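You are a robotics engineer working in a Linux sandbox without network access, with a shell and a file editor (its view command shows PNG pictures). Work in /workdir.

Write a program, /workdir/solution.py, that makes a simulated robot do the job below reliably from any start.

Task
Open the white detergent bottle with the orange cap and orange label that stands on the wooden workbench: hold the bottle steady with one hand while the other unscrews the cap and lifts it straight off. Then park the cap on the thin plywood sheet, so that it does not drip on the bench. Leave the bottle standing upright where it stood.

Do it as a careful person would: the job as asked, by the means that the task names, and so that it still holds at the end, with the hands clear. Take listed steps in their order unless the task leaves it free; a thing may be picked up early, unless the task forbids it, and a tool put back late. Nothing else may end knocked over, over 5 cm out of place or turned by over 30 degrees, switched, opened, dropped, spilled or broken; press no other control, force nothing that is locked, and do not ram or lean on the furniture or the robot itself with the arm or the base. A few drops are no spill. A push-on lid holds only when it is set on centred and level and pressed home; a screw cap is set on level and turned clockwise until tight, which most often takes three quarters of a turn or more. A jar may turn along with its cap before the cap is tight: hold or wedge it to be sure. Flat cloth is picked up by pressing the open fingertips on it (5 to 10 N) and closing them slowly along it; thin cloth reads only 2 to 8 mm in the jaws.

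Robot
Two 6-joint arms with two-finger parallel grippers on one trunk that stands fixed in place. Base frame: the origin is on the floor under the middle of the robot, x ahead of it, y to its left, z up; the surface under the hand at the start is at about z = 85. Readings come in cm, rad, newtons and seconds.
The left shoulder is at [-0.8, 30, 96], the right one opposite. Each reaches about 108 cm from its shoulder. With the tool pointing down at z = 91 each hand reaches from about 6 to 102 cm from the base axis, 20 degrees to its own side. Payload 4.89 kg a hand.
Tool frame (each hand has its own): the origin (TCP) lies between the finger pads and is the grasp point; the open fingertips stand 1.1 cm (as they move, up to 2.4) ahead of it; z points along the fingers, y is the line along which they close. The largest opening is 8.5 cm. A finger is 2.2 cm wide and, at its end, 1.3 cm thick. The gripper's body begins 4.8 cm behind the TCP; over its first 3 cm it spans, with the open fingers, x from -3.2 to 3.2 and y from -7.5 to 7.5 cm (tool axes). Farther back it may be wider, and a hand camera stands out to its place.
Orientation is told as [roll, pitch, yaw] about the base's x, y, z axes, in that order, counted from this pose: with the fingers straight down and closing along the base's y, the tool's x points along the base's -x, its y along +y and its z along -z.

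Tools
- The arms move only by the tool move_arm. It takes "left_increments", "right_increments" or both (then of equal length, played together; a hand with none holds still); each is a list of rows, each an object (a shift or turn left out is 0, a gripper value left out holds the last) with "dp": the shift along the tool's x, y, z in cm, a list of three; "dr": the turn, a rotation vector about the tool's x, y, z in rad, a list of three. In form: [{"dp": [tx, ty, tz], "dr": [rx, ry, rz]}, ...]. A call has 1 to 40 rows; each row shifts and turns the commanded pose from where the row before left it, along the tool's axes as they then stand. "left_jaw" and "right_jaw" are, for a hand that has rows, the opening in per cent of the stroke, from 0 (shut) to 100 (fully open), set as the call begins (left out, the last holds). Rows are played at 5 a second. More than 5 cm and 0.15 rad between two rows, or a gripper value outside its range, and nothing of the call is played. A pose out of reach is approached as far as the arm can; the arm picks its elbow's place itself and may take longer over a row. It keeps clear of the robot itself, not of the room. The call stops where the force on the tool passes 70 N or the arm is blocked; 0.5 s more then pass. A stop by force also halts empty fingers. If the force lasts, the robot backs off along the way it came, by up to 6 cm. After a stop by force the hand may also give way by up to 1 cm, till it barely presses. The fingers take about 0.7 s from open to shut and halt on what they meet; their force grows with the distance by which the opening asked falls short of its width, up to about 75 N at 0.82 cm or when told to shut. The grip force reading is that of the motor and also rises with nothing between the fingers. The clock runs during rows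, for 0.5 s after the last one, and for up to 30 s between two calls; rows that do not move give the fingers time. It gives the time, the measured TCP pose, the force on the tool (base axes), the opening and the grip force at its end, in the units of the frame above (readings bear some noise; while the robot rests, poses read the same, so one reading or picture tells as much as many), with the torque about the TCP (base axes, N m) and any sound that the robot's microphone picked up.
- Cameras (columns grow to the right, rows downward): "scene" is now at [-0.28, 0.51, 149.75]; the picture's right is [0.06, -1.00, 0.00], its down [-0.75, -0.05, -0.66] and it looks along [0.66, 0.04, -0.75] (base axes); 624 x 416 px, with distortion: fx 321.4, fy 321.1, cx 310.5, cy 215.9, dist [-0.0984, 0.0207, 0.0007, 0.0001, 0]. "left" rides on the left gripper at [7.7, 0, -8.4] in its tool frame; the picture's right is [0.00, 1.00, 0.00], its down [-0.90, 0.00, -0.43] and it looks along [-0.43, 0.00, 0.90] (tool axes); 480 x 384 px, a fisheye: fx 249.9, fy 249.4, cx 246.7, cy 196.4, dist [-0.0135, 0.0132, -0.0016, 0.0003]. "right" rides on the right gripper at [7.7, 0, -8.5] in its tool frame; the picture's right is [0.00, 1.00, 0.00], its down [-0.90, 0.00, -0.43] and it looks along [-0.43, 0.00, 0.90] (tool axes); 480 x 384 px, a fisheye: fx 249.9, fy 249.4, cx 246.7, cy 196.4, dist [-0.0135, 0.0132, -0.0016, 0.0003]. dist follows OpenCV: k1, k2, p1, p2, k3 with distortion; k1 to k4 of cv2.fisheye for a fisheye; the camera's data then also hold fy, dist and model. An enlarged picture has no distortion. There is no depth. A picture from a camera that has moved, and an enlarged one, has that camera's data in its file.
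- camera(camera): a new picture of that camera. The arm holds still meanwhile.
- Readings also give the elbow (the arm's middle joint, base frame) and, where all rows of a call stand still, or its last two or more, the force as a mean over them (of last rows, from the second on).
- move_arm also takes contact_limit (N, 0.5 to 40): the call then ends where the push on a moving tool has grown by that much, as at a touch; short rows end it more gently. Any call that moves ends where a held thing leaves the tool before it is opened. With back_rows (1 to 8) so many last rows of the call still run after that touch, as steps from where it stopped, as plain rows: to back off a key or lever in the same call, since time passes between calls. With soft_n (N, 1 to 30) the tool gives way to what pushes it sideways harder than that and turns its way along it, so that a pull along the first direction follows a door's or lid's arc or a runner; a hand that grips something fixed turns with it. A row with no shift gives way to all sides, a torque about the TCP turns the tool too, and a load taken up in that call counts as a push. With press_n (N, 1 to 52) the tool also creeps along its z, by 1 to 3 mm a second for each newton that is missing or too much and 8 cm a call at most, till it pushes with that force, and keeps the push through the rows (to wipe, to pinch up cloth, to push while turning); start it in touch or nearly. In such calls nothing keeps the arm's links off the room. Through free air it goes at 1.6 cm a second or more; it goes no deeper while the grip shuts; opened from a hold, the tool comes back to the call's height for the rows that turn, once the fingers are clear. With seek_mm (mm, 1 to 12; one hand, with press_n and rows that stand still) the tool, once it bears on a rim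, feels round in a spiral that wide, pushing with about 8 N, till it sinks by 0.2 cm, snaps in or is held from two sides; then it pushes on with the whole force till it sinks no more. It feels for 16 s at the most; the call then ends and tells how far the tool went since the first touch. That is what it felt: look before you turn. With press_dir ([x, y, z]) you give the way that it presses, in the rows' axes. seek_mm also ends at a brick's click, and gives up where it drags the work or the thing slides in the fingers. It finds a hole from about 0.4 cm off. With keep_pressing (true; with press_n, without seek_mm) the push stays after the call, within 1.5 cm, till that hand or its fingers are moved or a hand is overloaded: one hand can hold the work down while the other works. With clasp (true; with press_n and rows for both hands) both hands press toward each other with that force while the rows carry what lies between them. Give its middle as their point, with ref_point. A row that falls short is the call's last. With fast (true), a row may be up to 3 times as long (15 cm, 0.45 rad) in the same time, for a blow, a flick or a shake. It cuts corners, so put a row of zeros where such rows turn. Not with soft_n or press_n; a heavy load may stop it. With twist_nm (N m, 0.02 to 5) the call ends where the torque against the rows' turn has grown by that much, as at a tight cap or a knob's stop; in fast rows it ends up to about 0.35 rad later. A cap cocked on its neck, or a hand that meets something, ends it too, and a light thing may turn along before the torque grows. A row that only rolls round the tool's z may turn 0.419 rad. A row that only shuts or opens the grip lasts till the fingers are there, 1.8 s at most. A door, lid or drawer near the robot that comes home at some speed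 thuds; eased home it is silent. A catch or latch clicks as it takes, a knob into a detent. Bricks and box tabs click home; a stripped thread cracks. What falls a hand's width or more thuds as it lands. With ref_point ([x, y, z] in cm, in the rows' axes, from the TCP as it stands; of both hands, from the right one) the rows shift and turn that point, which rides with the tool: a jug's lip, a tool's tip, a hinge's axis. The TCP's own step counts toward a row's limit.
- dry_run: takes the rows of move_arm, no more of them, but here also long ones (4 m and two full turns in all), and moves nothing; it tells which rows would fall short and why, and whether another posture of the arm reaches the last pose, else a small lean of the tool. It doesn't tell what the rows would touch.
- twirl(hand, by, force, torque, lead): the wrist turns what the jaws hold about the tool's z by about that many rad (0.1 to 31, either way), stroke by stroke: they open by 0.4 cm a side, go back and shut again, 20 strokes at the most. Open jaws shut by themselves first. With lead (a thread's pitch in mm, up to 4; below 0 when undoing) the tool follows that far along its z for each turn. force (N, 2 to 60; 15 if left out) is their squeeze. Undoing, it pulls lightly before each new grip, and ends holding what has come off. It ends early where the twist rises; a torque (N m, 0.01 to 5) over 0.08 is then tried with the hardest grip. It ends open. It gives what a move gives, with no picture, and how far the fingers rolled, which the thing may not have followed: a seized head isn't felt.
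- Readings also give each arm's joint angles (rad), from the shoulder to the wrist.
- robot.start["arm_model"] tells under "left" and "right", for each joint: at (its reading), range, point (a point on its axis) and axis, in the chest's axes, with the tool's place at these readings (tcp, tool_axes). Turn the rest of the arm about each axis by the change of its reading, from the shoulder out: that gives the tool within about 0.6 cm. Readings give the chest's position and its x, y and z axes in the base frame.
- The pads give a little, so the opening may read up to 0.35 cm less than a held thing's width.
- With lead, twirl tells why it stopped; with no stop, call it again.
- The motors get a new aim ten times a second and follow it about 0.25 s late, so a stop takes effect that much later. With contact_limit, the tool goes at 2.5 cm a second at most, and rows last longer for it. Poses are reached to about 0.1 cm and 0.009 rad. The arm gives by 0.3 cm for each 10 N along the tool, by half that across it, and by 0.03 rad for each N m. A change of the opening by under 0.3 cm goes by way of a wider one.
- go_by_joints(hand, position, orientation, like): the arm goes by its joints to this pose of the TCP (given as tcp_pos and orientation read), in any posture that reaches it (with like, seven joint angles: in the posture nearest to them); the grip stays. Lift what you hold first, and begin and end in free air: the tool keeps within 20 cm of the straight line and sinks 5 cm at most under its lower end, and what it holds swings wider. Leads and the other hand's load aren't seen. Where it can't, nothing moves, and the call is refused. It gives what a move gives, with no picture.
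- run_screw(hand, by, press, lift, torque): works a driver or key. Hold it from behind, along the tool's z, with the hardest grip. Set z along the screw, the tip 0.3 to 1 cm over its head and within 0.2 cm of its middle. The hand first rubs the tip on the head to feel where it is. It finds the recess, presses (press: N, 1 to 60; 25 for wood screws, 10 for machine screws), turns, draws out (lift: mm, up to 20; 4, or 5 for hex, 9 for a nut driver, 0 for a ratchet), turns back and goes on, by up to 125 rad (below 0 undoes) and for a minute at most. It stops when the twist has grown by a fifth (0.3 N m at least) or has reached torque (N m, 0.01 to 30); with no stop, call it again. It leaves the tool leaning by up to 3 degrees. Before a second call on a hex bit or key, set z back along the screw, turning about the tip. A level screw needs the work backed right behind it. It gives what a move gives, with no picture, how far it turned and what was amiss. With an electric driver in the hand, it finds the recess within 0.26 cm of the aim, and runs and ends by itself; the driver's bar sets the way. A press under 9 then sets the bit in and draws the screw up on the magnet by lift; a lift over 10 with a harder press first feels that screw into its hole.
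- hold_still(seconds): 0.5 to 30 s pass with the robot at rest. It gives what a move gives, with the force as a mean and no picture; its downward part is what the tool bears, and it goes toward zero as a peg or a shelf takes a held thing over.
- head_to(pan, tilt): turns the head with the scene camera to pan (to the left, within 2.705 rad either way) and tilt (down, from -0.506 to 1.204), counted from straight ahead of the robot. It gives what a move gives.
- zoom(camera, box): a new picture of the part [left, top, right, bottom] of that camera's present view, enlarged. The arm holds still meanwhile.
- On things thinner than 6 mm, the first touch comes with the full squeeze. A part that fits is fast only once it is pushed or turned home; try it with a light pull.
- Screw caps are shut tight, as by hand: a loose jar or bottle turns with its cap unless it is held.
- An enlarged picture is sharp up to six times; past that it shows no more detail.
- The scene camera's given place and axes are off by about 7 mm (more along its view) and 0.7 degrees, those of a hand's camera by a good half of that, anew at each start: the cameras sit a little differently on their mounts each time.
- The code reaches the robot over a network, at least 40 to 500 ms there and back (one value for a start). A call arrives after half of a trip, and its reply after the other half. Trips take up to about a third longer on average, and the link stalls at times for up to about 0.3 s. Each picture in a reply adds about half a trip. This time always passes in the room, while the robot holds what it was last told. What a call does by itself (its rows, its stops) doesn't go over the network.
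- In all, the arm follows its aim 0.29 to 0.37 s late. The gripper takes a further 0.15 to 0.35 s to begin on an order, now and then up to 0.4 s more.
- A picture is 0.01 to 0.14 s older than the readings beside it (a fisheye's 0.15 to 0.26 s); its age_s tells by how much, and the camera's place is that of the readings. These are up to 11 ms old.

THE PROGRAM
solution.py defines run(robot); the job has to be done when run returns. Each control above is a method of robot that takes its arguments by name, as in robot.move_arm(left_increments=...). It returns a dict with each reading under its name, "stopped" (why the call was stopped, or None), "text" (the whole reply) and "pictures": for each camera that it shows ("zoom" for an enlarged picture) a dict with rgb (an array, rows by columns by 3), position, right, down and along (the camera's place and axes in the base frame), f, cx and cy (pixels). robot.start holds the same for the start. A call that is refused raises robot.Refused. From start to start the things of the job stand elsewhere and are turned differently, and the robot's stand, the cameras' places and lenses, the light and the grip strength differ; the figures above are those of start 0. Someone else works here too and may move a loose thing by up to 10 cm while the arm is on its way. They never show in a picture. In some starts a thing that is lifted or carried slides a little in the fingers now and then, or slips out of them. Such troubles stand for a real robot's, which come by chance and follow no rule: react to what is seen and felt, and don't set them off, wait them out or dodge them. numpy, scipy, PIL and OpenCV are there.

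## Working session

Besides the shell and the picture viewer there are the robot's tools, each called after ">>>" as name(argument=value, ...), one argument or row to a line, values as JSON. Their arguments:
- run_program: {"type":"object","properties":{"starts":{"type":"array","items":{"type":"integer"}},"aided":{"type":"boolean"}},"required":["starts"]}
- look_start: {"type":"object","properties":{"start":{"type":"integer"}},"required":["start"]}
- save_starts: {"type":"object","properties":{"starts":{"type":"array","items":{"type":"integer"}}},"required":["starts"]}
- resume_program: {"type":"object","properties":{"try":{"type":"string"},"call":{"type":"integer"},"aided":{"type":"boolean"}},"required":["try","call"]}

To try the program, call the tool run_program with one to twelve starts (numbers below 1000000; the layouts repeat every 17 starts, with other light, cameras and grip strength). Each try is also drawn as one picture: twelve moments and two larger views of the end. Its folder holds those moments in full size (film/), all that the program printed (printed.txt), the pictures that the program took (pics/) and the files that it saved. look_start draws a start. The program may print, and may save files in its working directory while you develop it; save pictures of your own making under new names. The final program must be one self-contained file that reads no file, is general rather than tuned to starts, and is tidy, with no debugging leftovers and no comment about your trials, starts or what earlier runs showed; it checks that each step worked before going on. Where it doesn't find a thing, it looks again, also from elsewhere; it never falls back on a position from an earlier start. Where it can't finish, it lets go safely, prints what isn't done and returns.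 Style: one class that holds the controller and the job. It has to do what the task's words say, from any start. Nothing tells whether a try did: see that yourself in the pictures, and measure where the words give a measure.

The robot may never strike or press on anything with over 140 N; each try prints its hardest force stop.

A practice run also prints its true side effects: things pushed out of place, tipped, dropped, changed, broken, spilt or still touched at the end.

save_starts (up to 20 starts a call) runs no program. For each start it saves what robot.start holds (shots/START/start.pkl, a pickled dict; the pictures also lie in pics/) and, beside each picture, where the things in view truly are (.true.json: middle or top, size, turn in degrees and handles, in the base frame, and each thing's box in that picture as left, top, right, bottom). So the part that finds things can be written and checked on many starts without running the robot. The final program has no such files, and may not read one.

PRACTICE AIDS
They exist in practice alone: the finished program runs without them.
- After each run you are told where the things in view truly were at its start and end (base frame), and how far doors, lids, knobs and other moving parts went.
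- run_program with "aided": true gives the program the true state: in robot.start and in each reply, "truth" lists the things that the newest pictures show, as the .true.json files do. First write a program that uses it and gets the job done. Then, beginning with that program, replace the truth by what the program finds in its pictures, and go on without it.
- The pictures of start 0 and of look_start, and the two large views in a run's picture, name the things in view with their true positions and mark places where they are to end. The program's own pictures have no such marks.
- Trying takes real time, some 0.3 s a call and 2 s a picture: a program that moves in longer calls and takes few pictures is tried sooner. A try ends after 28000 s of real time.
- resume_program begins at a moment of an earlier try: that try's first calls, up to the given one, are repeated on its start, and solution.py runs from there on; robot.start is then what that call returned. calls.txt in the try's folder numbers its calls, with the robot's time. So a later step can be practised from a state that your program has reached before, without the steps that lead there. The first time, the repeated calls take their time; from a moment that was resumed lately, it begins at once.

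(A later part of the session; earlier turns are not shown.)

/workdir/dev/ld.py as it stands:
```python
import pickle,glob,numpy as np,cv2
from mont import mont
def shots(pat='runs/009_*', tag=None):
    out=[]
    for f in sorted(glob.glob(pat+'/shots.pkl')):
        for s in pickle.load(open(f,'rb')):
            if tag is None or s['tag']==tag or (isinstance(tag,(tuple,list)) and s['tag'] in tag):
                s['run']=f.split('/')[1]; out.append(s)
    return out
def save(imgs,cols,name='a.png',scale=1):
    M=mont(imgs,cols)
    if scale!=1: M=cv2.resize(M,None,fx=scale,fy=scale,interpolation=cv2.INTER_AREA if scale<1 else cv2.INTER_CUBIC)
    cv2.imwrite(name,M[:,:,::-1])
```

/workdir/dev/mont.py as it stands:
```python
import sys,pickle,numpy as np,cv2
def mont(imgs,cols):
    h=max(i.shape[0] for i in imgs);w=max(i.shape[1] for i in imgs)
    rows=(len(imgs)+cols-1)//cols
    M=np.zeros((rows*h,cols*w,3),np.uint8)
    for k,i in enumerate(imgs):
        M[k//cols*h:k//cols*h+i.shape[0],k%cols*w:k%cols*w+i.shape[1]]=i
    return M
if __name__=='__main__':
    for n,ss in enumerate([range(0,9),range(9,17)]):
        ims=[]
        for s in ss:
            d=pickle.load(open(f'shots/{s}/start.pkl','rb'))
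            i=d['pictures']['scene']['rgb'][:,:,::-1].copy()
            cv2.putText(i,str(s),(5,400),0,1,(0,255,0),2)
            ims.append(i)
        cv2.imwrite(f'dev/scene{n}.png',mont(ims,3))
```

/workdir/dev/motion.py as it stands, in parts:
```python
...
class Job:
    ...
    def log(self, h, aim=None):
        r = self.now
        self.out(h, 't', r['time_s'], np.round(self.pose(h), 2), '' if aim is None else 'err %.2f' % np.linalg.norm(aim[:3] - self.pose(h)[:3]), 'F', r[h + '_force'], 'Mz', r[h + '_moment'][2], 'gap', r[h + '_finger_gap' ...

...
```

View /workdir/dev/a.png

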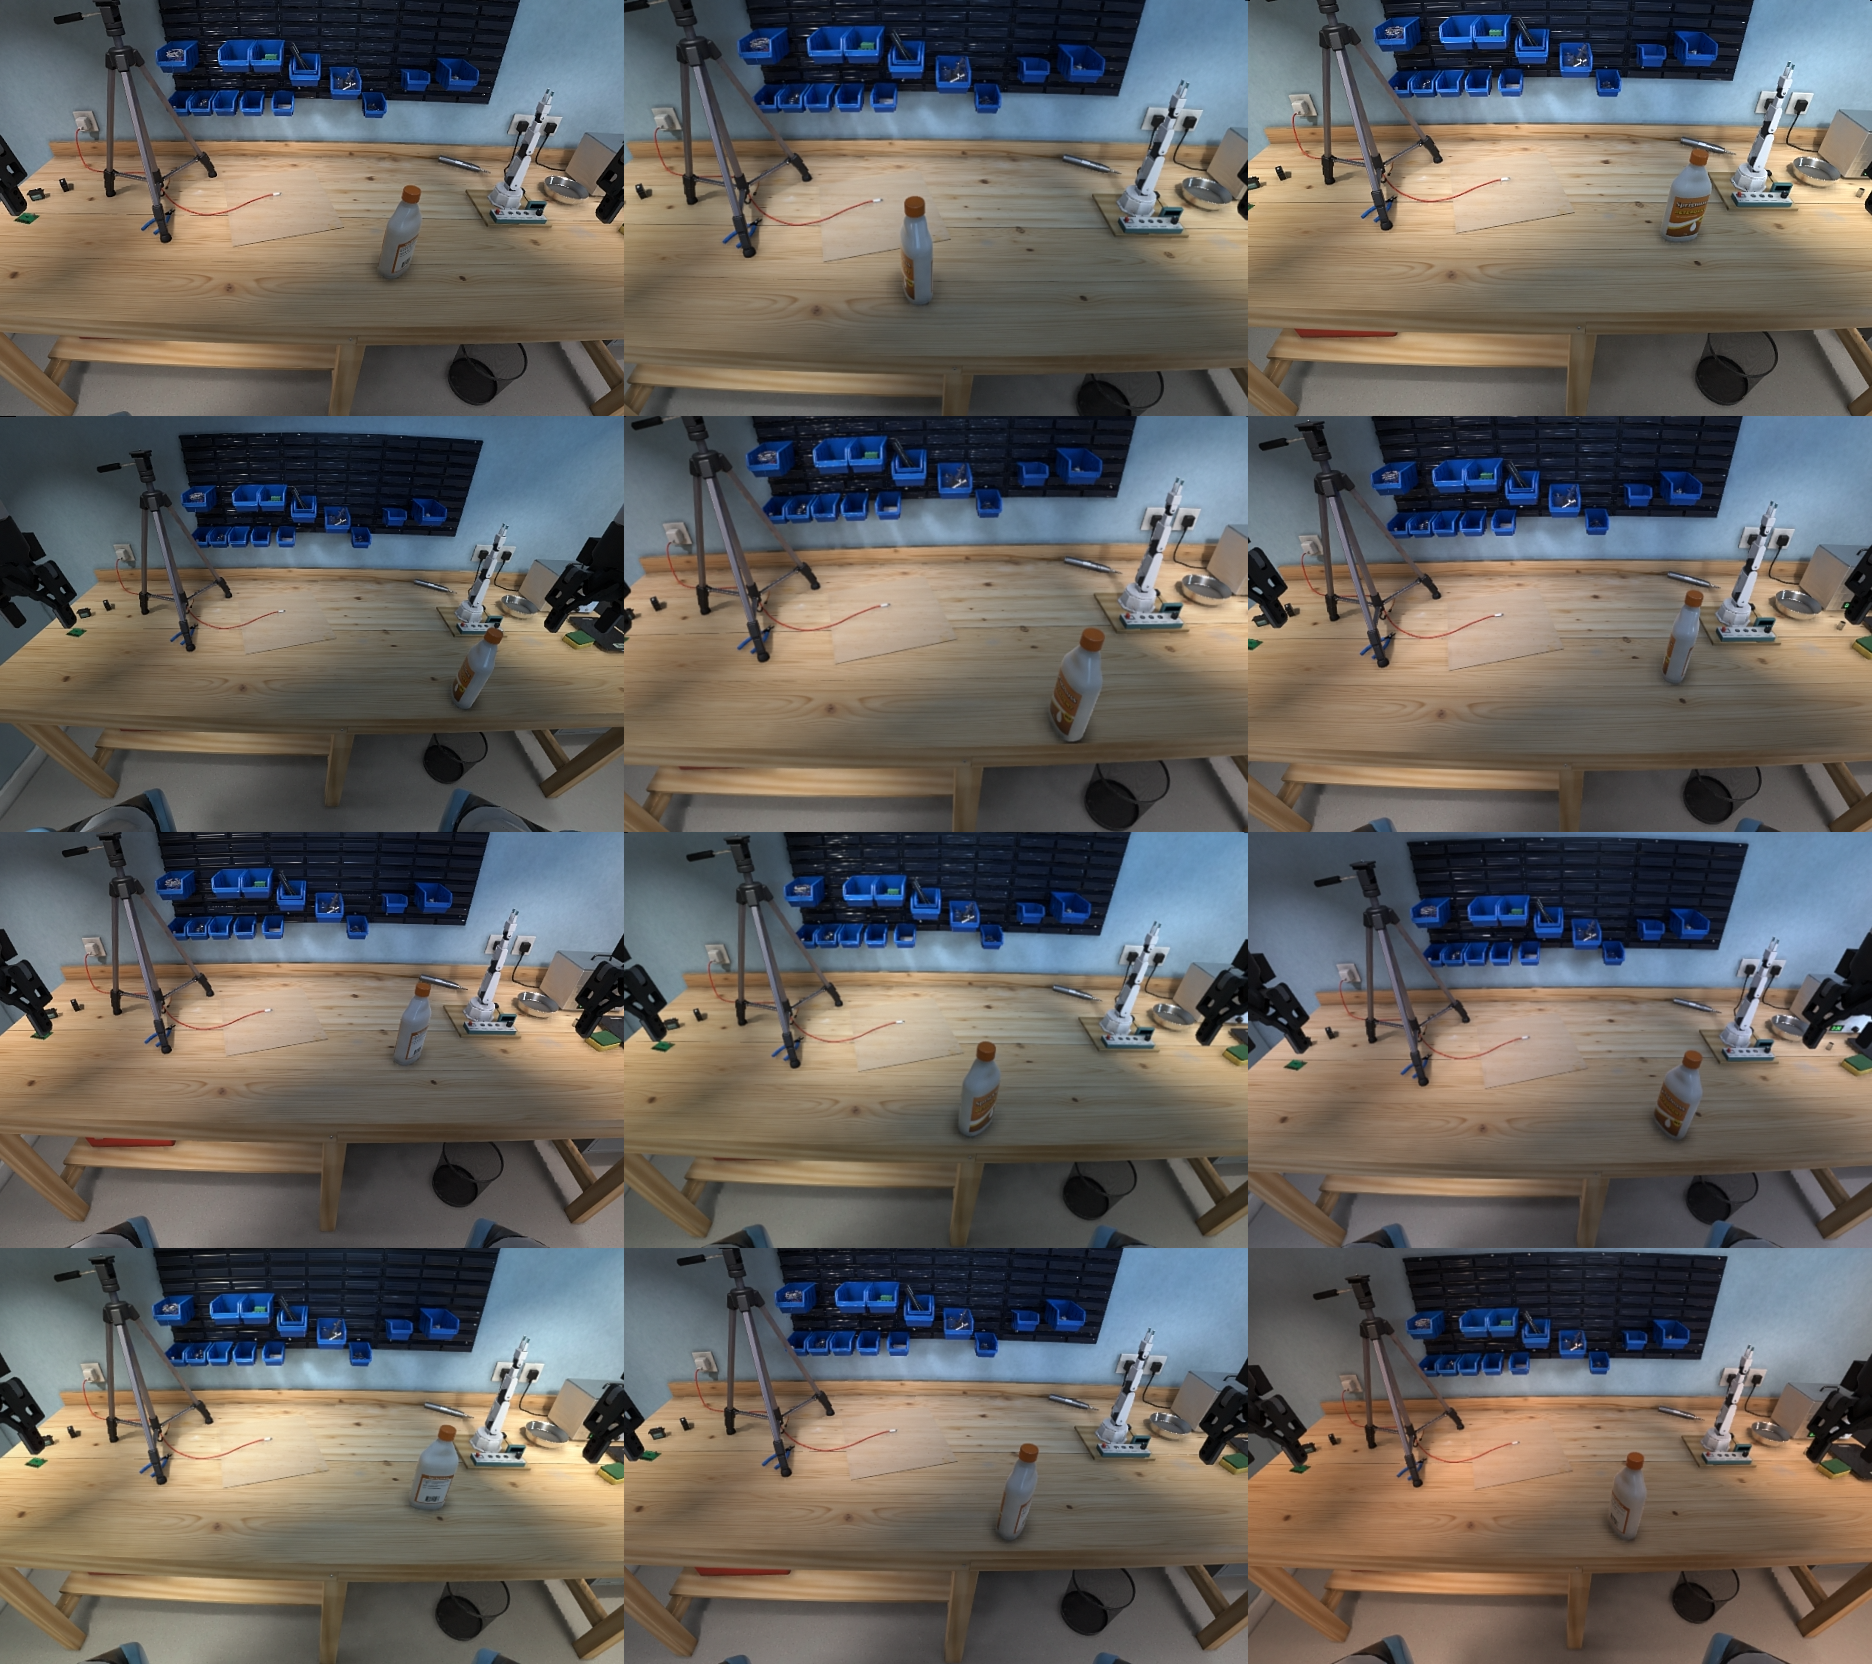

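View /workdir/dev/b.png

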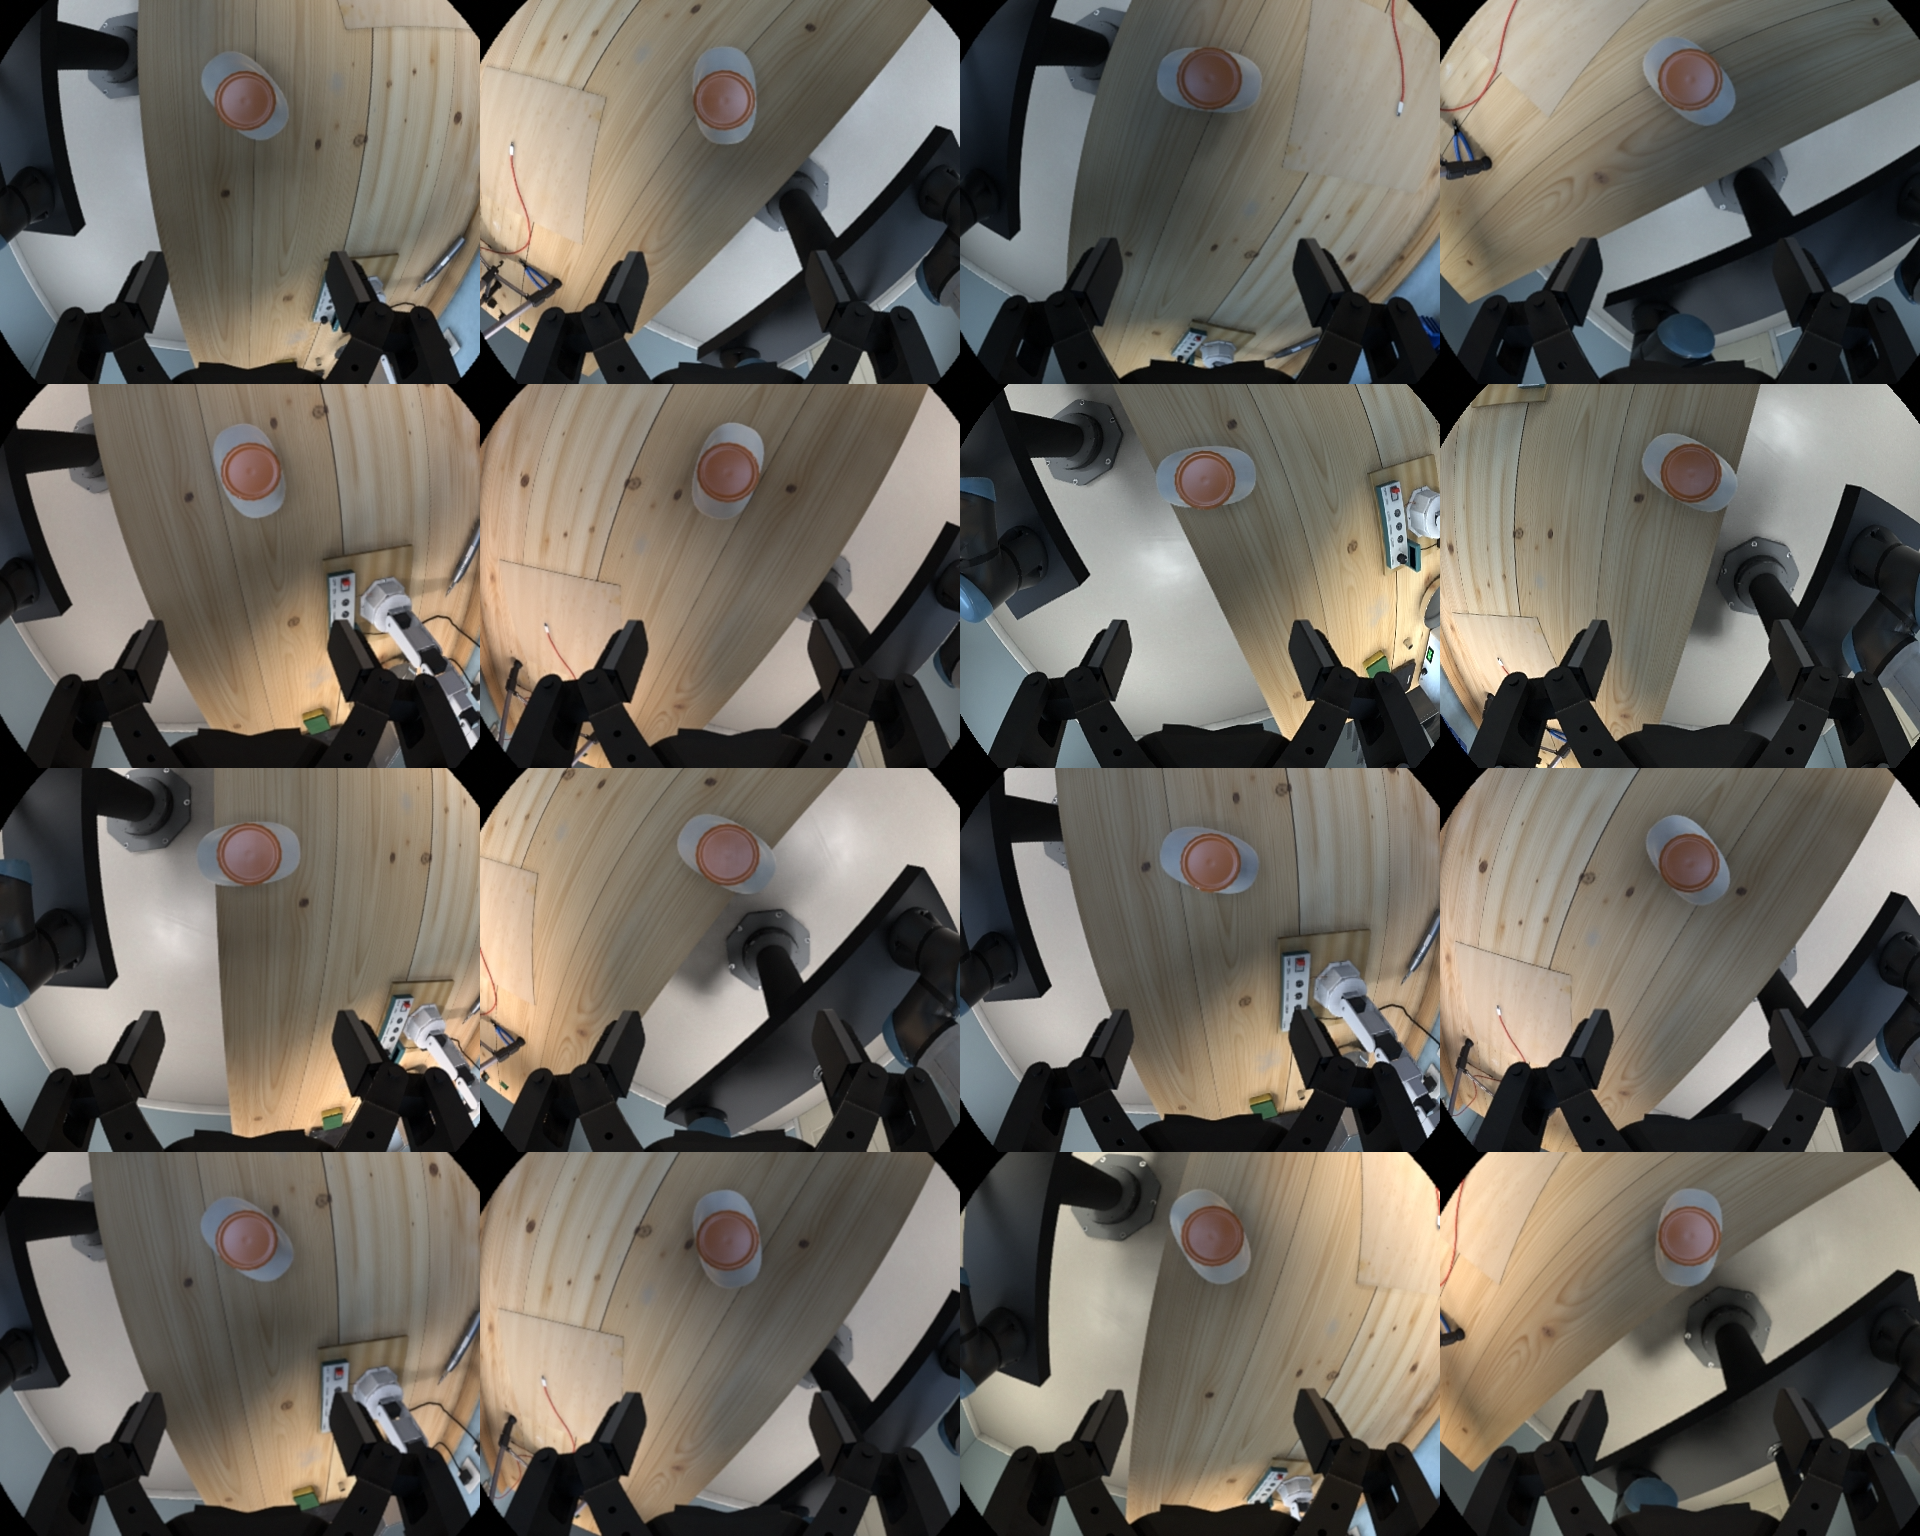

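```bash
cd /workdir/dev && cat > vis.py <<'E'
import cv2
import numpy as np
UP = np.array([0.0, 0.0, 1.0])
BENCH_Z = 85.0
CAP_TOP = BENCH_Z + 25.1
CAP_RADIUS, CAP_HEIGHT = 2.0, 2.4

def project(pic, points):
    d = np.asarray(points, float) - pic["position"]
    depth = d @ pic["along"]
    x, y = (d @ pic[k] / np.maximum(depth, 1e-3) for k in ("right", "down"))
    r = np.hypot(x, y) + 1e-9
    k = pic.get("dist")
    if k is None:
        scale = 1.0
    elif pic["model"] == "fisheye":
        t = np.arctan(r)
        scale = t * np.polyval([*k[::-1], 1], t * t) / r
    else:
        scale = np.polyval([k[4], k[1], k[0], 1], np.minimum(r * r, 3))
    return np.stack([pic["cx"] + pic["f"] * scale * x, pic["cy"] + pic.get("fy", pic["f"]) * scale * y], -1)

def sample(pic, image, points):
    px = np.clip(project(pic, points), -9, 9999).astype(np.float32)
    return cv2.remap(image, px, None, cv2.INTER_LINEAR, borderValue=(np.nan,) * 4)

def grid(centre, half, step, z):
    hx, hy = np.broadcast_to(half, 2)
    x, y = np.meshgrid(centre[0] + np.arange(-hx, hx + step / 2, step), centre[1] + np.arange(-hy, hy + step / 2, step), indexing="ij")
    return np.stack([x, y, np.full_like(x, z)], -1)

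def tones(pic, blur=0.7):
    r, g, b = np.moveaxis(np.log(cv2.GaussianBlur(pic["rgb"].astype(np.float32), (0, 0), blur) + 8), -1, 0)
    return np.dstack([r - g, r - b, g])

def find_bottle(pic):
    image = tones(pic)
    floor = grid((65, 0), (35, 75), 0.4, BENCH_Z)
    side = np.cross(floor - pic["position"], UP)
    side /= np.linalg.norm(side, axis=-1, keepdims=True)
    probe = lambda *spots: np.array([sample(pic, image, floor + s * side + h * UP) for s, h in spots])
    cap = probe((0, 23), (0, 25), (-1.1, 24), (1.1, 24))
    around = probe((-3.1, 24), (3.1, 24), (-2.4, 28), (2.4, 28), (0, 29.5))
    body = probe((0, 19), (-1.3, 16.5), (1.3, 16.5), (0, 14.5))
    orange = cap[..., 0].mean(0) - around[..., 0].max(0)
    white = (cap[..., 1].mean(0) - body[..., 1].max(0)) / 4
    score = np.nan_to_num(np.minimum(orange, white) + 0.2 * orange, nan=-1)
    score = cv2.GaussianBlur(score, (0, 0), 1.5)
    k = np.unravel_index(score.argmax(), score.shape)
    return floor[k][:2], score[k], score, floor, orange[k], white[k]
E
python - <<'E'
from ld import *; from vis import *
import time,json
np.set_printoptions(precision=2,suppress=True)
S=shots('runs/00[89]_*','scene')
for s in range(17):
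    p=pickle.load(open(f'shots/{s}/start.pkl','rb'))['pictures']['scene']; p['run']=f'shot{s}'
    p['truth']={t['name']:t for t in json.load(open(f'shots/{s}/pics/000_scene.true.json'))['things']}; S.append(p)
for s in S:
    t0=time.time()
    xy,sc,score,floor,o,w=find_bottle(s)
    T=np.array(s['truth']['detergent bottle']['centre'][:2])
    far=np.linalg.norm(floor[...,:2]-T,axis=-1)>5
    print(s['run'],xy-T,'%.2f o %.2f w %.2f  second %.2f'%(sc,o,w,score[far].max()),floor[far][score[far].argmax()][:2]-T,'%.2fs'%(time.time()-t0))
E
```

```text
008_start14 [-0.7  0.7] 0.34 o 0.36 w 0.33  second 0.10 [-15.1  15.5] 0.16s
008_start2 [0.8 1.3] 0.34 o 0.32 w 0.34  second 0.11 [-20.4  10.5] 0.13s
008_start6 [-1.3  1.5] 0.34 o 0.46 w 0.31  second 0.07 [-14.5   9.9] 0.11s
009_start1 [-2.1  0.4] 0.36 o 0.43 w 0.33  second 0.09 [-4.9  1.2] 0.11s
009_start12 [-1.7  0.7] 0.36 o 0.43 w 0.34  second 0.05 [23.1 54.7] 0.11s
009_start13 [-0.1  0.5] 0.34 o 0.34 w 0.34  second 0.08 [-21.7  10.5] 0.11s
009_start14 [-0.7  0.7] 0.33 o 0.36 w 0.32  second 0.09 [-14.7  15.1] 0.11s
009_start16 [ 0.3 -0.7] 0.33 o 0.43 w 0.29  second 0.10 [-13.3   8.1] 0.12s
009_start3 [ 0.5 -1.2] 0.35 o 0.37 w 0.34  second 0.12 [ 4.1 -3.2] 0.11s
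009_start4 [ 2.7 -0.8] 0.36 o 0.35 w 0.36  second 0.22 [ 5.1 -1.6] 0.12s
009_start5 [0.1 1. ] 0.36 o 0.40 w 0.33  second 0.07 [-15.1   3. ] 0.11s
009_start6 [-1.3  1.5] 0.33 o 0.45 w 0.30  second 0.07 [-14.5   9.9] 0.11s
009_start7 [-0.5 -0.6] 0.35 o 0.36 w 0.33  second 0.05 [19.9 89. ] 0.11s
009_start8 [-0.6  2.6] 0.36 o 0.46 w 0.34  second 0.05 [-27.   -1.4] 0.11s
009_start9 [-0.6  0.2] 0.33 o 0.47 w 0.29  second 0.06 [28.6 75.4] 0.12s
shot0 [-3.1  2.8] 0.36 o 0.41 w 0.33  second 0.35 [-3.9  3.2] 0.12s
shot1 [-2.1  0.4] 0.37 o 0.44 w 0.35  second 0.09 [-4.9  1.2] 0.12s
shot2 [0.8 1.3] 0.33 o 0.40 w 0.30  second 0.10 [-19.6  10.1] 0.13s
shot3 [ 0.9 -1.6] 0.35 o 0.35 w 0.33  second 0.13 [ 3.7 -3.6] 0.12s
shot4 [ 2.3 -0.8] 0.35 o 0.35 w 0.33  second 0.22 [ 4.7 -2. ] 0.11s
shot5 [0.1 0.6] 0.36 o 0.38 w 0.34  second 0.07 [-16.3   3.4] 0.13s
shot6 [-1.7  1.5] 0.34 o 0.48 w 0.32  second 0.08 [-14.5   9.1] 0.12s
shot7 [-0.5 -0.2] 0.35 o 0.37 w 0.34  second 0.06 [ 17.5 -38.2] 0.13s
shot8 [-0.6  2.2] 0.37 o 0.48 w 0.34  second 0.16 [31.  38.2] 0.12s
shot9 [-1.   0.6] 0.35 o 0.48 w 0.31  second 0.07 [27.4 64.2] 0.12s
shot10 [-0.6  1.3] 0.35 o 0.37 w 0.32  second 0.09 [17.  41.7] 0.11s
shot11 [-1.3  0.4] 0.36 o 0.41 w 0.34  second 0.09 [32.3 33.6] 0.12s
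shot12 [-2.1  0.7] 0.35 o 0.42 w 0.33  second 0.05 [ 18.7 -29.3] 0.13s
shot13 [-0.5  0.9] 0.36 o 0.38 w 0.34  second 0.09 [-20.9  10.1] 0.12s
shot14 [-0.3  0.7] 0.32 o 0.34 w 0.31  second 0.09 [-14.3  14.3] 0.16s
shot15 [ 1.3 -0.4] 0.36 o 0.39 w 0.33  second 0.12 [-17.5   5.2] 0.16s
shot16 [-0.1 -0.3] 0.33 o 0.44 w 0.29  second 0.10 [-14.1   8.1] 0.12s
```

```bash
cd /workdir/dev && python - <<'E'
from ld import *; from vis import *
S=shots('runs/009_*','view')
ims=[]
for s in S:
    T=s['truth']['detergent bottle']; c=np.array(T['centre'][:2])
    g=grid(c,7,0.06,102.0)
    im=sample(s,s['rgb'].astype(np.float32),g)
    im=np.clip(np.nan_to_num(im)*1.5,0,255).astype(np.uint8)
    a=np.linspace(0,2*np.pi,40,endpoint=False); n=2.6
    u=5*np.sign(np.cos(a))*abs(np.cos(a))**(2/n); v=3.1*np.sign(np.sin(a))*abs(np.sin(a))**(2/n)
    y=np.radians(T['yaw'])
    for x_,y_ in zip(u*np.cos(y)-v*np.sin(y),u*np.sin(y)+v*np.cos(y)):
        im[int(round((x_+7)/.06)),int(round((y_+7)/.06))]=(0,255,0)
    ims.append(im)
save(ims,8)
E
```

```text
(no output)
```

View /workdir/dev/a.png

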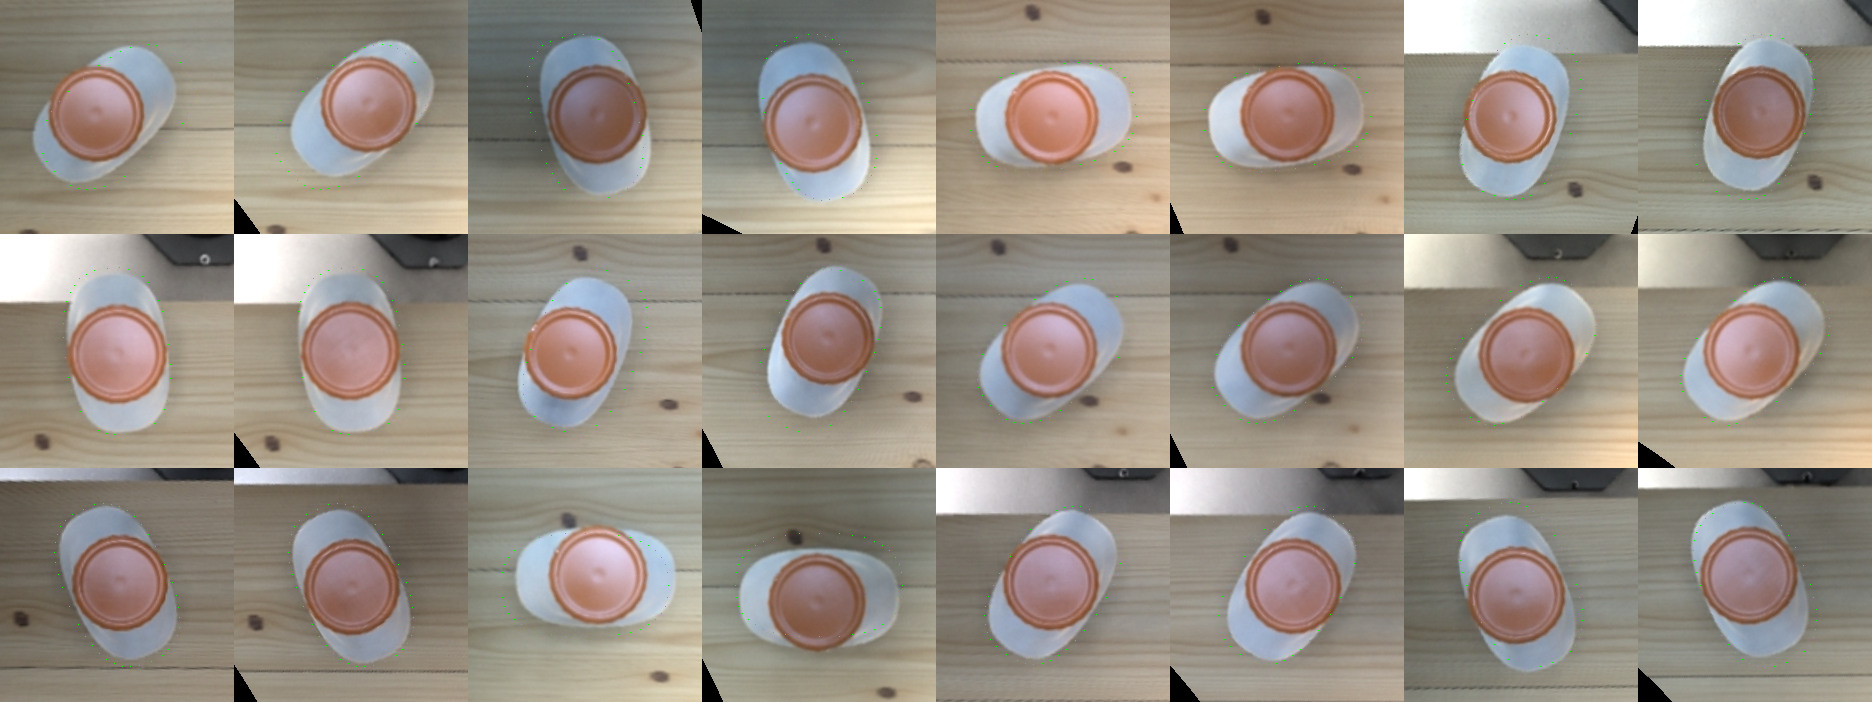

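```bash
cd /workdir/dev && cat >> vis.py <<'E'

def level(h):
    return np.stack([np.cos(h), np.sin(h), 0 * h], -1)

def disc_kernel(step, inner, gap, outer):
    r = np.linalg.norm(grid((0, 0), outer, step, 0), axis=-1)
    disc, ring = r < inner, (r > gap) & (r <= outer)
    return (disc / disc.sum() - ring / ring.sum()).astype(np.float32)

def find_cap(pic, centre, half, z):
    image = tones(pic)[..., 0].copy()
    plane = grid(centre, half + 3, 0.2, z)
    view = sample(pic, image, plane)
    match = cv2.filter2D(np.nan_to_num(view, nan=np.nanmedian(view)), -1, disc_kernel(0.2, 1.9, 2.2, 3.0))
    k = np.unravel_index(match.argmax(), match.shape)
    middle = plane[k]
    spokes = level(np.linspace(0, 2 * np.pi, 60, endpoint=False))
    radii = np.arange(1.3, 2.8, 0.02)
    for _ in range(3):
        profile = np.nan_to_num(sample(pic, image, middle + spokes[:, None] * radii[:, None]))
        drop = profile[:, :-8] - profile[:, 8:]
        edge = radii[4 + drop.argmax(1)]
        A = np.column_stack([spokes[:, :2], np.ones(len(spokes))])
        weight = np.ones(len(edge))
        for _ in range(6):
            fit = np.linalg.lstsq(A * weight[:, None], edge * weight, rcond=None)[0]
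            miss = np.abs(A @ fit - edge)
            weight = 1 / np.hypot(1, miss / 0.05)
        middle = middle + [*fit[:2], 0]
    return middle[:2], match[k], fit[2], np.mean(miss < 0.1)

def body_yaw(pic, xy):
    image = tones(pic)
    a = np.radians(np.r_[-50:51:4, 130:231:4])
    r = (np.abs(np.cos(a) / 5.0) ** 2.5 + np.abs(np.sin(a) / 3.1) ** 2.5) ** -0.4
    yaws = np.radians(np.arange(0, 180, 1.0))
    spokes = level(yaws[:, None] + a)
    scores = []
    for shift in grid(xy, 0.3, 0.15, BENCH_Z + 16).reshape(-1, 3):
        for size in (0.97, 1, 1.03):
            inside, outside = (sample(pic, image, shift + spokes * (size * r + d)[:, None]) for d in (-0.15, 0.15))
            step = np.nan_to_num(outside - inside)
            scores.append((np.clip(step[..., 1], -0.15, 0.15) + 0.3 * np.minimum(np.abs(step[..., 2]), 0.2)).mean(1))
    score = np.max(scores, 0)
    k = score.argmax()
    return yaws[k], score[k], np.roll(score, -k)[20:-20].max()
E
python - <<'E'
from ld import *; from vis import *
import time,json
np.set_printoptions(precision=2,suppress=True)
S=shots('runs/009_*','view')
for a,b in zip(S[::2],S[1::2]):
    T=a['truth']['detergent bottle']; c=np.array(T['centre'][:2])
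    ms=[];hs=[];o=[]
    t0=time.time()
    for s in (a,b):
        m,sc,r,inl=find_cap(s,c+[3,-4],14,CAP_TOP-0.2)
        y,ys,y2=body_yaw(s,m)
        ms.append(complex(*m)); hs.append(complex(*s['right'][:2])/np.linalg.norm(s['right'][:2]))
        o.append('%s sc %.2f r %.2f in %.2f yawerr %5.1f (%.2f/%.2f)'%(m-c,sc,r,inl,(np.degrees(y)-T['yaw']+90)%180-90,ys,y2))
    e=(ms[0]-ms[1])/(hs[0]-hs[1]); cc=ms[0]-e*hs[0]
    print(a['run'],*o,'=> %s'%(np.array([cc.real,cc.imag])-c),'%.1fs'%(time.time()-t0))
E
```

```text
009_start1 [-0.16 -0.82] sc 0.26 r 1.91 in 1.00 yawerr   1.0 (0.19/0.09) [-0.57  0.67] sc 0.24 r 1.89 in 1.00 yawerr   1.0 (0.19/0.09) => [-0.11 -0.01] 0.6s
009_start12 [-0.12  0.5 ] sc 0.28 r 1.95 in 1.00 yawerr   0.0 (0.19/0.08) [ 0.23 -0.24] sc 0.28 r 1.97 in 1.00 yawerr   1.0 (0.19/0.09) => [-0.08  0.07] 0.6s
009_start13 [-0.05 -0.07] sc 0.28 r 1.87 in 1.00 yawerr   0.0 (0.20/0.08) [-0.1  -0.01] sc 0.25 r 1.86 in 1.00 yawerr   0.0 (0.18/0.08) => [-0.07 -0.03] 0.5s
009_start14 [ 0.19 -0.37] sc 0.27 r 1.83 in 1.00 yawerr   0.0 (0.19/0.07) [-0.15  0.17] sc 0.27 r 1.83 in 1.00 yawerr   0.0 (0.18/0.07) => [ 0.11 -0.04] 0.4s
009_start16 [0.12 0.03] sc 0.25 r 1.95 in 1.00 yawerr   0.0 (0.16/0.06) [ 0.05 -0.06] sc 0.24 r 1.95 in 1.00 yawerr  -1.0 (0.16/0.06) => [ 0.07 -0.  ] 0.4s
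009_start3 [ 0.04 -0.58] sc 0.29 r 1.84 in 1.00 yawerr   1.0 (0.19/0.08) [-0.54  0.37] sc 0.26 r 1.83 in 1.00 yawerr   0.0 (0.19/0.08) => [-0.09 -0.  ] 0.4s
009_start4 [ 0.01 -0.15] sc 0.26 r 1.91 in 1.00 yawerr  -1.0 (0.19/0.09) [-0.08  0.01] sc 0.25 r 1.90 in 1.00 yawerr   0.0 (0.18/0.09) => [-0.01 -0.06] 0.4s
009_start5 [0.1  0.23] sc 0.27 r 1.90 in 1.00 yawerr   1.0 (0.17/0.09) [-0.03 -0.12] sc 0.25 r 1.91 in 1.00 yawerr   1.0 (0.18/0.09) => [-0.03  0.08] 0.4s
009_start6 [-0.16  0.05] sc 0.26 r 1.90 in 1.00 yawerr   0.0 (0.20/0.08) [0.06 0.01] sc 0.25 r 1.90 in 1.00 yawerr   0.0 (0.20/0.08) => [-0.06 -0.  ] 0.4s
009_start7 [-0.41  0.59] sc 0.24 r 1.96 in 1.00 yawerr   0.0 (0.18/0.07) [ 0.68 -0.03] sc 0.27 r 1.93 in 1.00 yawerr   0.0 (0.18/0.07) => [0.03 0.1 ] 0.4s
009_start8 [-0.05 -0.08] sc 0.24 r 1.90 in 1.00 yawerr   0.0 (0.18/0.08) [0.07 0.25] sc 0.24 r 1.89 in 1.00 yawerr   0.0 (0.19/0.08) => [0.06 0.07] 0.4s
009_start9 [ 0.49 -0.23] sc 0.26 r 1.93 in 1.00 yawerr   0.0 (0.19/0.08) [-0.37 -0.27] sc 0.24 r 1.93 in 1.00 yawerr   0.0 (0.19/0.09) => [ 0.05 -0.1 ] 0.4s
```

```bash
cd /workdir/dev && python - <<'E'
from ld import *; from vis import *
S=shots('runs/009_*','sheet')
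ims=[]
for s in S:
    T=s['truth']['plywood sheet']; c=np.array(T['centre'][:2])
    g=grid(c,(36,45),0.2,85.3)[::-1,::-1].copy()
    im=sample(s,s['rgb'].astype(np.float32),g)
    im=np.clip(np.nan_to_num(im),0,255).astype(np.uint8)
    y=np.radians(T['yaw'])
    for u in(-1,1):
      for v in(-1,1):
        p=u*33.3/2*level(y)+v*35.4/2*level(y+np.pi/2)
        cv2.circle(im,(int((45-p[1])/.2),int((36-p[0])/.2)),2,(0,255,0),-1)
    ims.append(im)
save(ims,4)
E
```

```text
(no output)
```

View /workdir/dev/a.png

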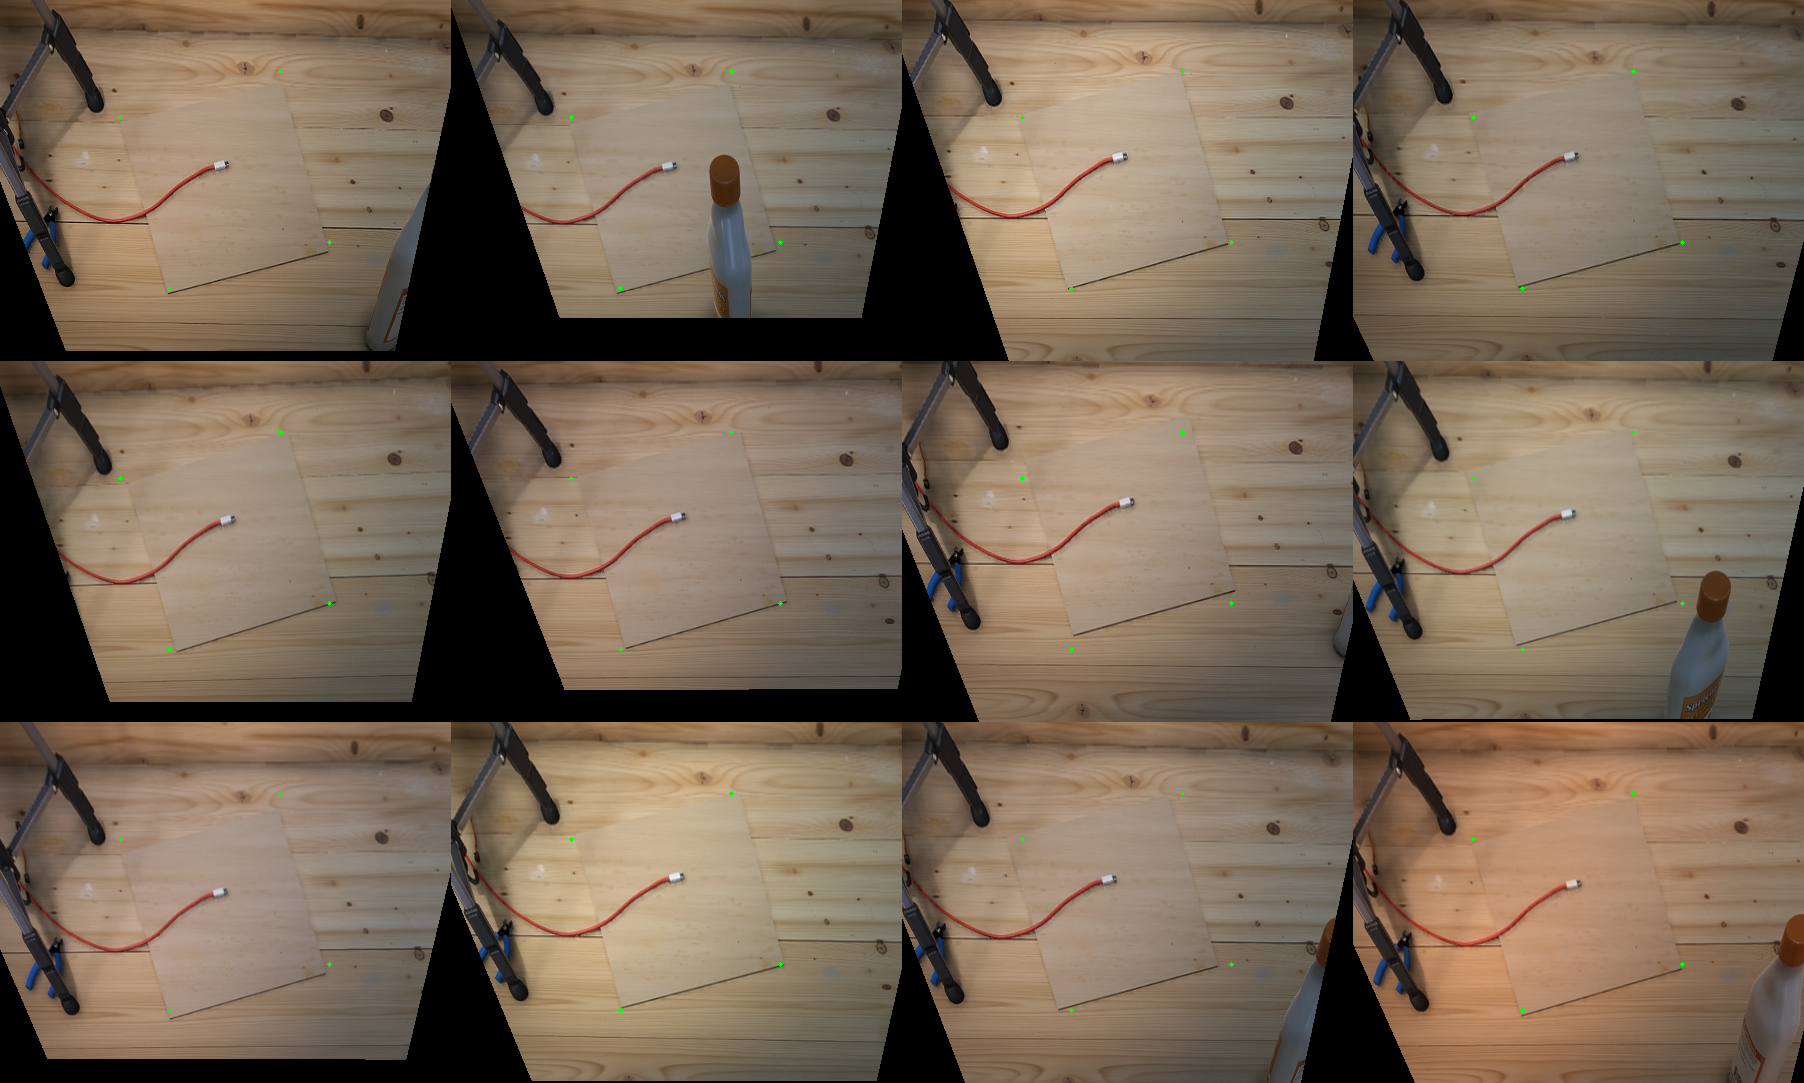

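```bash
cd /workdir/dev && cat >> vis.py <<'E'

SHEET = np.array([33.3, 35.4])

def find_sheet(pic, centre, half, step=0.4, turns=np.radians(np.arange(0, 90, 2.0))):
    image = tones(pic, 0.5)
    n = int(round(SHEET.mean() / 2 / step))
    best = []
    for turn in turns:
        R = np.array([level(turn), level(turn + np.pi / 2), UP])
        plane = grid((0, 0), half + 25, step, 0) @ R + [*centre, BENCH_Z + 0.3]
        view = sample(pic, image, plane)
        seen = np.isfinite(view[..., 2])
        view = np.nan_to_num(view)
        blur = lambda a, cm: cv2.GaussianBlur(a, (0, 0), cm / step)
        box = lambda a, rows, cols: cv2.blur(a, (int(cols / step) | 1, int(rows / step) | 1))
        rough = np.minimum(np.abs(blur(view[..., 2], 0.3) - blur(view[..., 2], 1.2)), 0.03)
        rough[~seen] = 0.03
        smooth = np.log(box(rough, 44, 44) / box(rough, 30, 30))
        sides = []
        for axis in (0, 1):
            slope = np.clip(np.gradient(blur(view, 0.3), axis=axis) / step, -0.03, 0.03)
            line = np.abs(box(slope, *((0, 30), (30, 0))[axis])).sum(-1)
            line = cv2.dilate(line, np.ones((int(2 / step) | 1,) * 2))
            sides += [np.roll(line, s * n, axis) for s in (-1, 1)]
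        edge = np.log(np.array(sides) + 0.002).mean(0)
        score = edge + 2 * smooth
        score[np.abs(plane[..., :2] - centre).max(-1) > half] = -9
        score[box(seen.astype(np.float32), 40, 40) < 0.95] = -9
        k = np.unravel_index(np.nanargmax(score), score.shape)
        best.append((score[k], plane[k][:2], turn, edge[k], smooth[k]))
    return sorted(best, key=lambda b: -b[0])
E
python - <<'E'
from ld import *; from vis import *
import time,json
np.set_printoptions(precision=2,suppress=True)
for tag in ('scene','sheet'):
  for s in shots('runs/009_*',tag):
    T=s['truth']['plywood sheet']; c=np.array(T['centre'][:2])
    t0=time.time()
    B=find_sheet(s,np.array([85,0]) if tag=='scene' else c,45 if tag=='scene' else 12)
    b=B[0]; o=[x for x in B if np.linalg.norm(x[1]-c)>6 or abs(np.degrees(x[2])-16)>9][0]
    print(tag,s['run'],'%.2f'%b[0],b[1]-c,np.degrees(b[2]).round(),'e %.2f s %.2f'%b[3:],'| other %.2f'%o[0],o[1]-c,np.degrees(o[2]).round(),'e %.2f s %.2f'%o[3:],'%.1fs'%(time.time()-t0))
E
```

```text
scene 009_start1 -2.32 [-0.27  0.28] 16.0 e -3.00 s 0.34 | other -2.59 [1.15 0.6 ] 26.0 e -3.27 s 0.34 2.9s
scene 009_start12 -2.60 [ 11.6  -47.27] 88.0 e -2.96 s 0.18 | other -2.60 [ 11.6  -47.27] 88.0 e -2.96 s 0.18 3.2s
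scene 009_start13 -2.40 [1.05 0.84] 16.0 e -3.01 s 0.31 | other -2.42 [ 13.63 -49.02] 86.0 e -2.88 s 0.23 2.4s
scene 009_start14 -2.43 [1.18 0.75] 14.0 e -3.05 s 0.31 | other -2.53 [ 13.62 -47.72] 88.0 e -2.94 s 0.21 3.0s
scene 009_start16 -2.31 [ 0.77 -1.21] 18.0 e -2.98 s 0.33 | other -2.61 [ 2.25 -1.29] 26.0 e -3.31 s 0.35 2.3s
scene 009_start3 -2.34 [ 1.43 -1.19] 16.0 e -2.97 s 0.32 | other -2.50 [ 14.48 -50.07] 88.0 e -2.94 s 0.22 2.5s
scene 009_start4 -2.48 [ 4.02 -0.91] 16.0 e -3.10 s 0.31 | other -2.62 [ 17.29 -43.52] 2.0 e -2.95 s 0.16 2.5s
scene 009_start5 -2.41 [1.93 1.33] 16.0 e -3.06 s 0.33 | other -2.55 [ -7.9 -46.6] 0.0 e -2.84 s 0.14 2.8s
scene 009_start6 -2.30 [-0.83  0.81] 18.0 e -2.96 s 0.33 | other -2.54 [ 11.83 -47.18] 88.0 e -2.97 s 0.21 2.6s
scene 009_start7 -2.43 [ 1.54 -0.97] 16.0 e -3.10 s 0.34 | other -2.57 [ 12.93 -49.59] 88.0 e -3.05 s 0.24 3.0s
scene 009_start8 -2.34 [1.05 2.83] 16.0 e -2.98 s 0.32 | other -2.56 [2.61 2.76] 26.0 e -3.26 s 0.35 2.8s
scene 009_start9 -2.35 [ 0.4  -0.07] 18.0 e -3.00 s 0.32 | other -2.50 [ 13.69 -49.42] 2.0 e -2.94 s 0.22 2.6s
sheet 009_start1 -2.08 [-0.74  0.41] 16.0 e -2.74 s 0.33 | other -2.71 [ 1.16 -0.1 ] 26.0 e -3.41 s 0.35 0.8s
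sheet 009_start12 -2.29 [-4.43 11.84] 16.0 e -2.85 s 0.28 | other -2.29 [-4.43 11.84] 16.0 e -2.85 s 0.28 0.7s
sheet 009_start13 -2.14 [0.41 0.74] 16.0 e -2.74 s 0.30 | other -2.68 [2.42 0.96] 26.0 e -3.34 s 0.33 0.6s
sheet 009_start14 -2.16 [0.8  0.85] 16.0 e -2.78 s 0.31 | other -2.72 [2.6 0.6] 26.0 e -3.37 s 0.33 0.7s
sheet 009_start16 -2.15 [ 0.58 -1.29] 16.0 e -2.78 s 0.32 | other -2.65 [ 2.41 -0.83] 26.0 e -3.31 s 0.33 0.8s
sheet 009_start3 -2.11 [ 0.96 -1.18] 16.0 e -2.73 s 0.31 | other -2.75 [ 2.77 -0.65] 26.0 e -3.39 s 0.32 0.8s
sheet 009_start4 -2.21 [ 3.76 -0.79] 16.0 e -2.81 s 0.30 | other -2.73 [ 5.27 -0.32] 26.0 e -3.36 s 0.32 0.8s
sheet 009_start5 -2.14 [1.07 1.35] 16.0 e -2.76 s 0.31 | other -2.62 [3.14 1.31] 26.0 e -3.25 s 0.32 0.7s
sheet 009_start6 -2.13 [-1.13  0.3 ] 16.0 e -2.81 s 0.34 | other -2.57 [-0.08  0.63] 26.0 e -3.25 s 0.34 0.8s
sheet 009_start7 -2.18 [ 1.21 -0.73] 14.0 e -2.79 s 0.30 | other -2.78 [ 2.59 -0.29] 26.0 e -3.42 s 0.32 0.7s
sheet 009_start8 -2.17 [0.52 3.27] 16.0 e -2.75 s 0.29 | other -2.68 [2.44 2.75] 26.0 e -3.33 s 0.32 0.6s
sheet 009_start9 -2.16 [-0.25  0.14] 16.0 e -2.79 s 0.31 | other -2.72 [1.35 0.43] 26.0 e -3.37 s 0.33 0.6s
```

```bash
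cd /workdir/dev && python - <<'E'
from ld import *; from vis import *
S=shots('runs/009_*','scene')
ims=[]
def col(a,lo,hi): return cv2.applyColorMap(np.clip((np.nan_to_num(a)-lo)/(hi-lo)*255,0,255).astype(np.uint8),cv2.COLORMAP_TURBO)[:,:,::-1]
for s in [S[i] for i in (1,3,6,9,11)]:
    g=grid((85,0),(45,75),0.33,85.3)[::-1,::-1].copy()
    im=np.nan_to_num(sample(s,s['rgb'].astype(np.float32),g)).astype(np.uint8)
    v=np.nan_to_num(sample(s,tones(s,0.5),g))
    blur=lambda a,cm: cv2.GaussianBlur(a,(0,0),cm/.33)
    hue=blur(v[...,0]-0.42*v[...,1],0.5)
    med=cv2.medianBlur(im,75)
    lm=np.log(med.astype(np.float32)+8); li=np.log(im.astype(np.float32)+8); d=li-lm
    odd=np.maximum(np.abs(d[...,0]-d[...,2])/0.2,np.abs(d[...,1])/0.3)
    rough=np.minimum(np.abs(blur(v[...,2],.3)-blur(v[...,2],1.2)),.03)
    ims+=[im,col(hue-np.median(hue),-.05,.05),col(odd,0,2),col(blur(rough,1),0,.03)]
save(ims,4)
E
```

```text
(no output)
```

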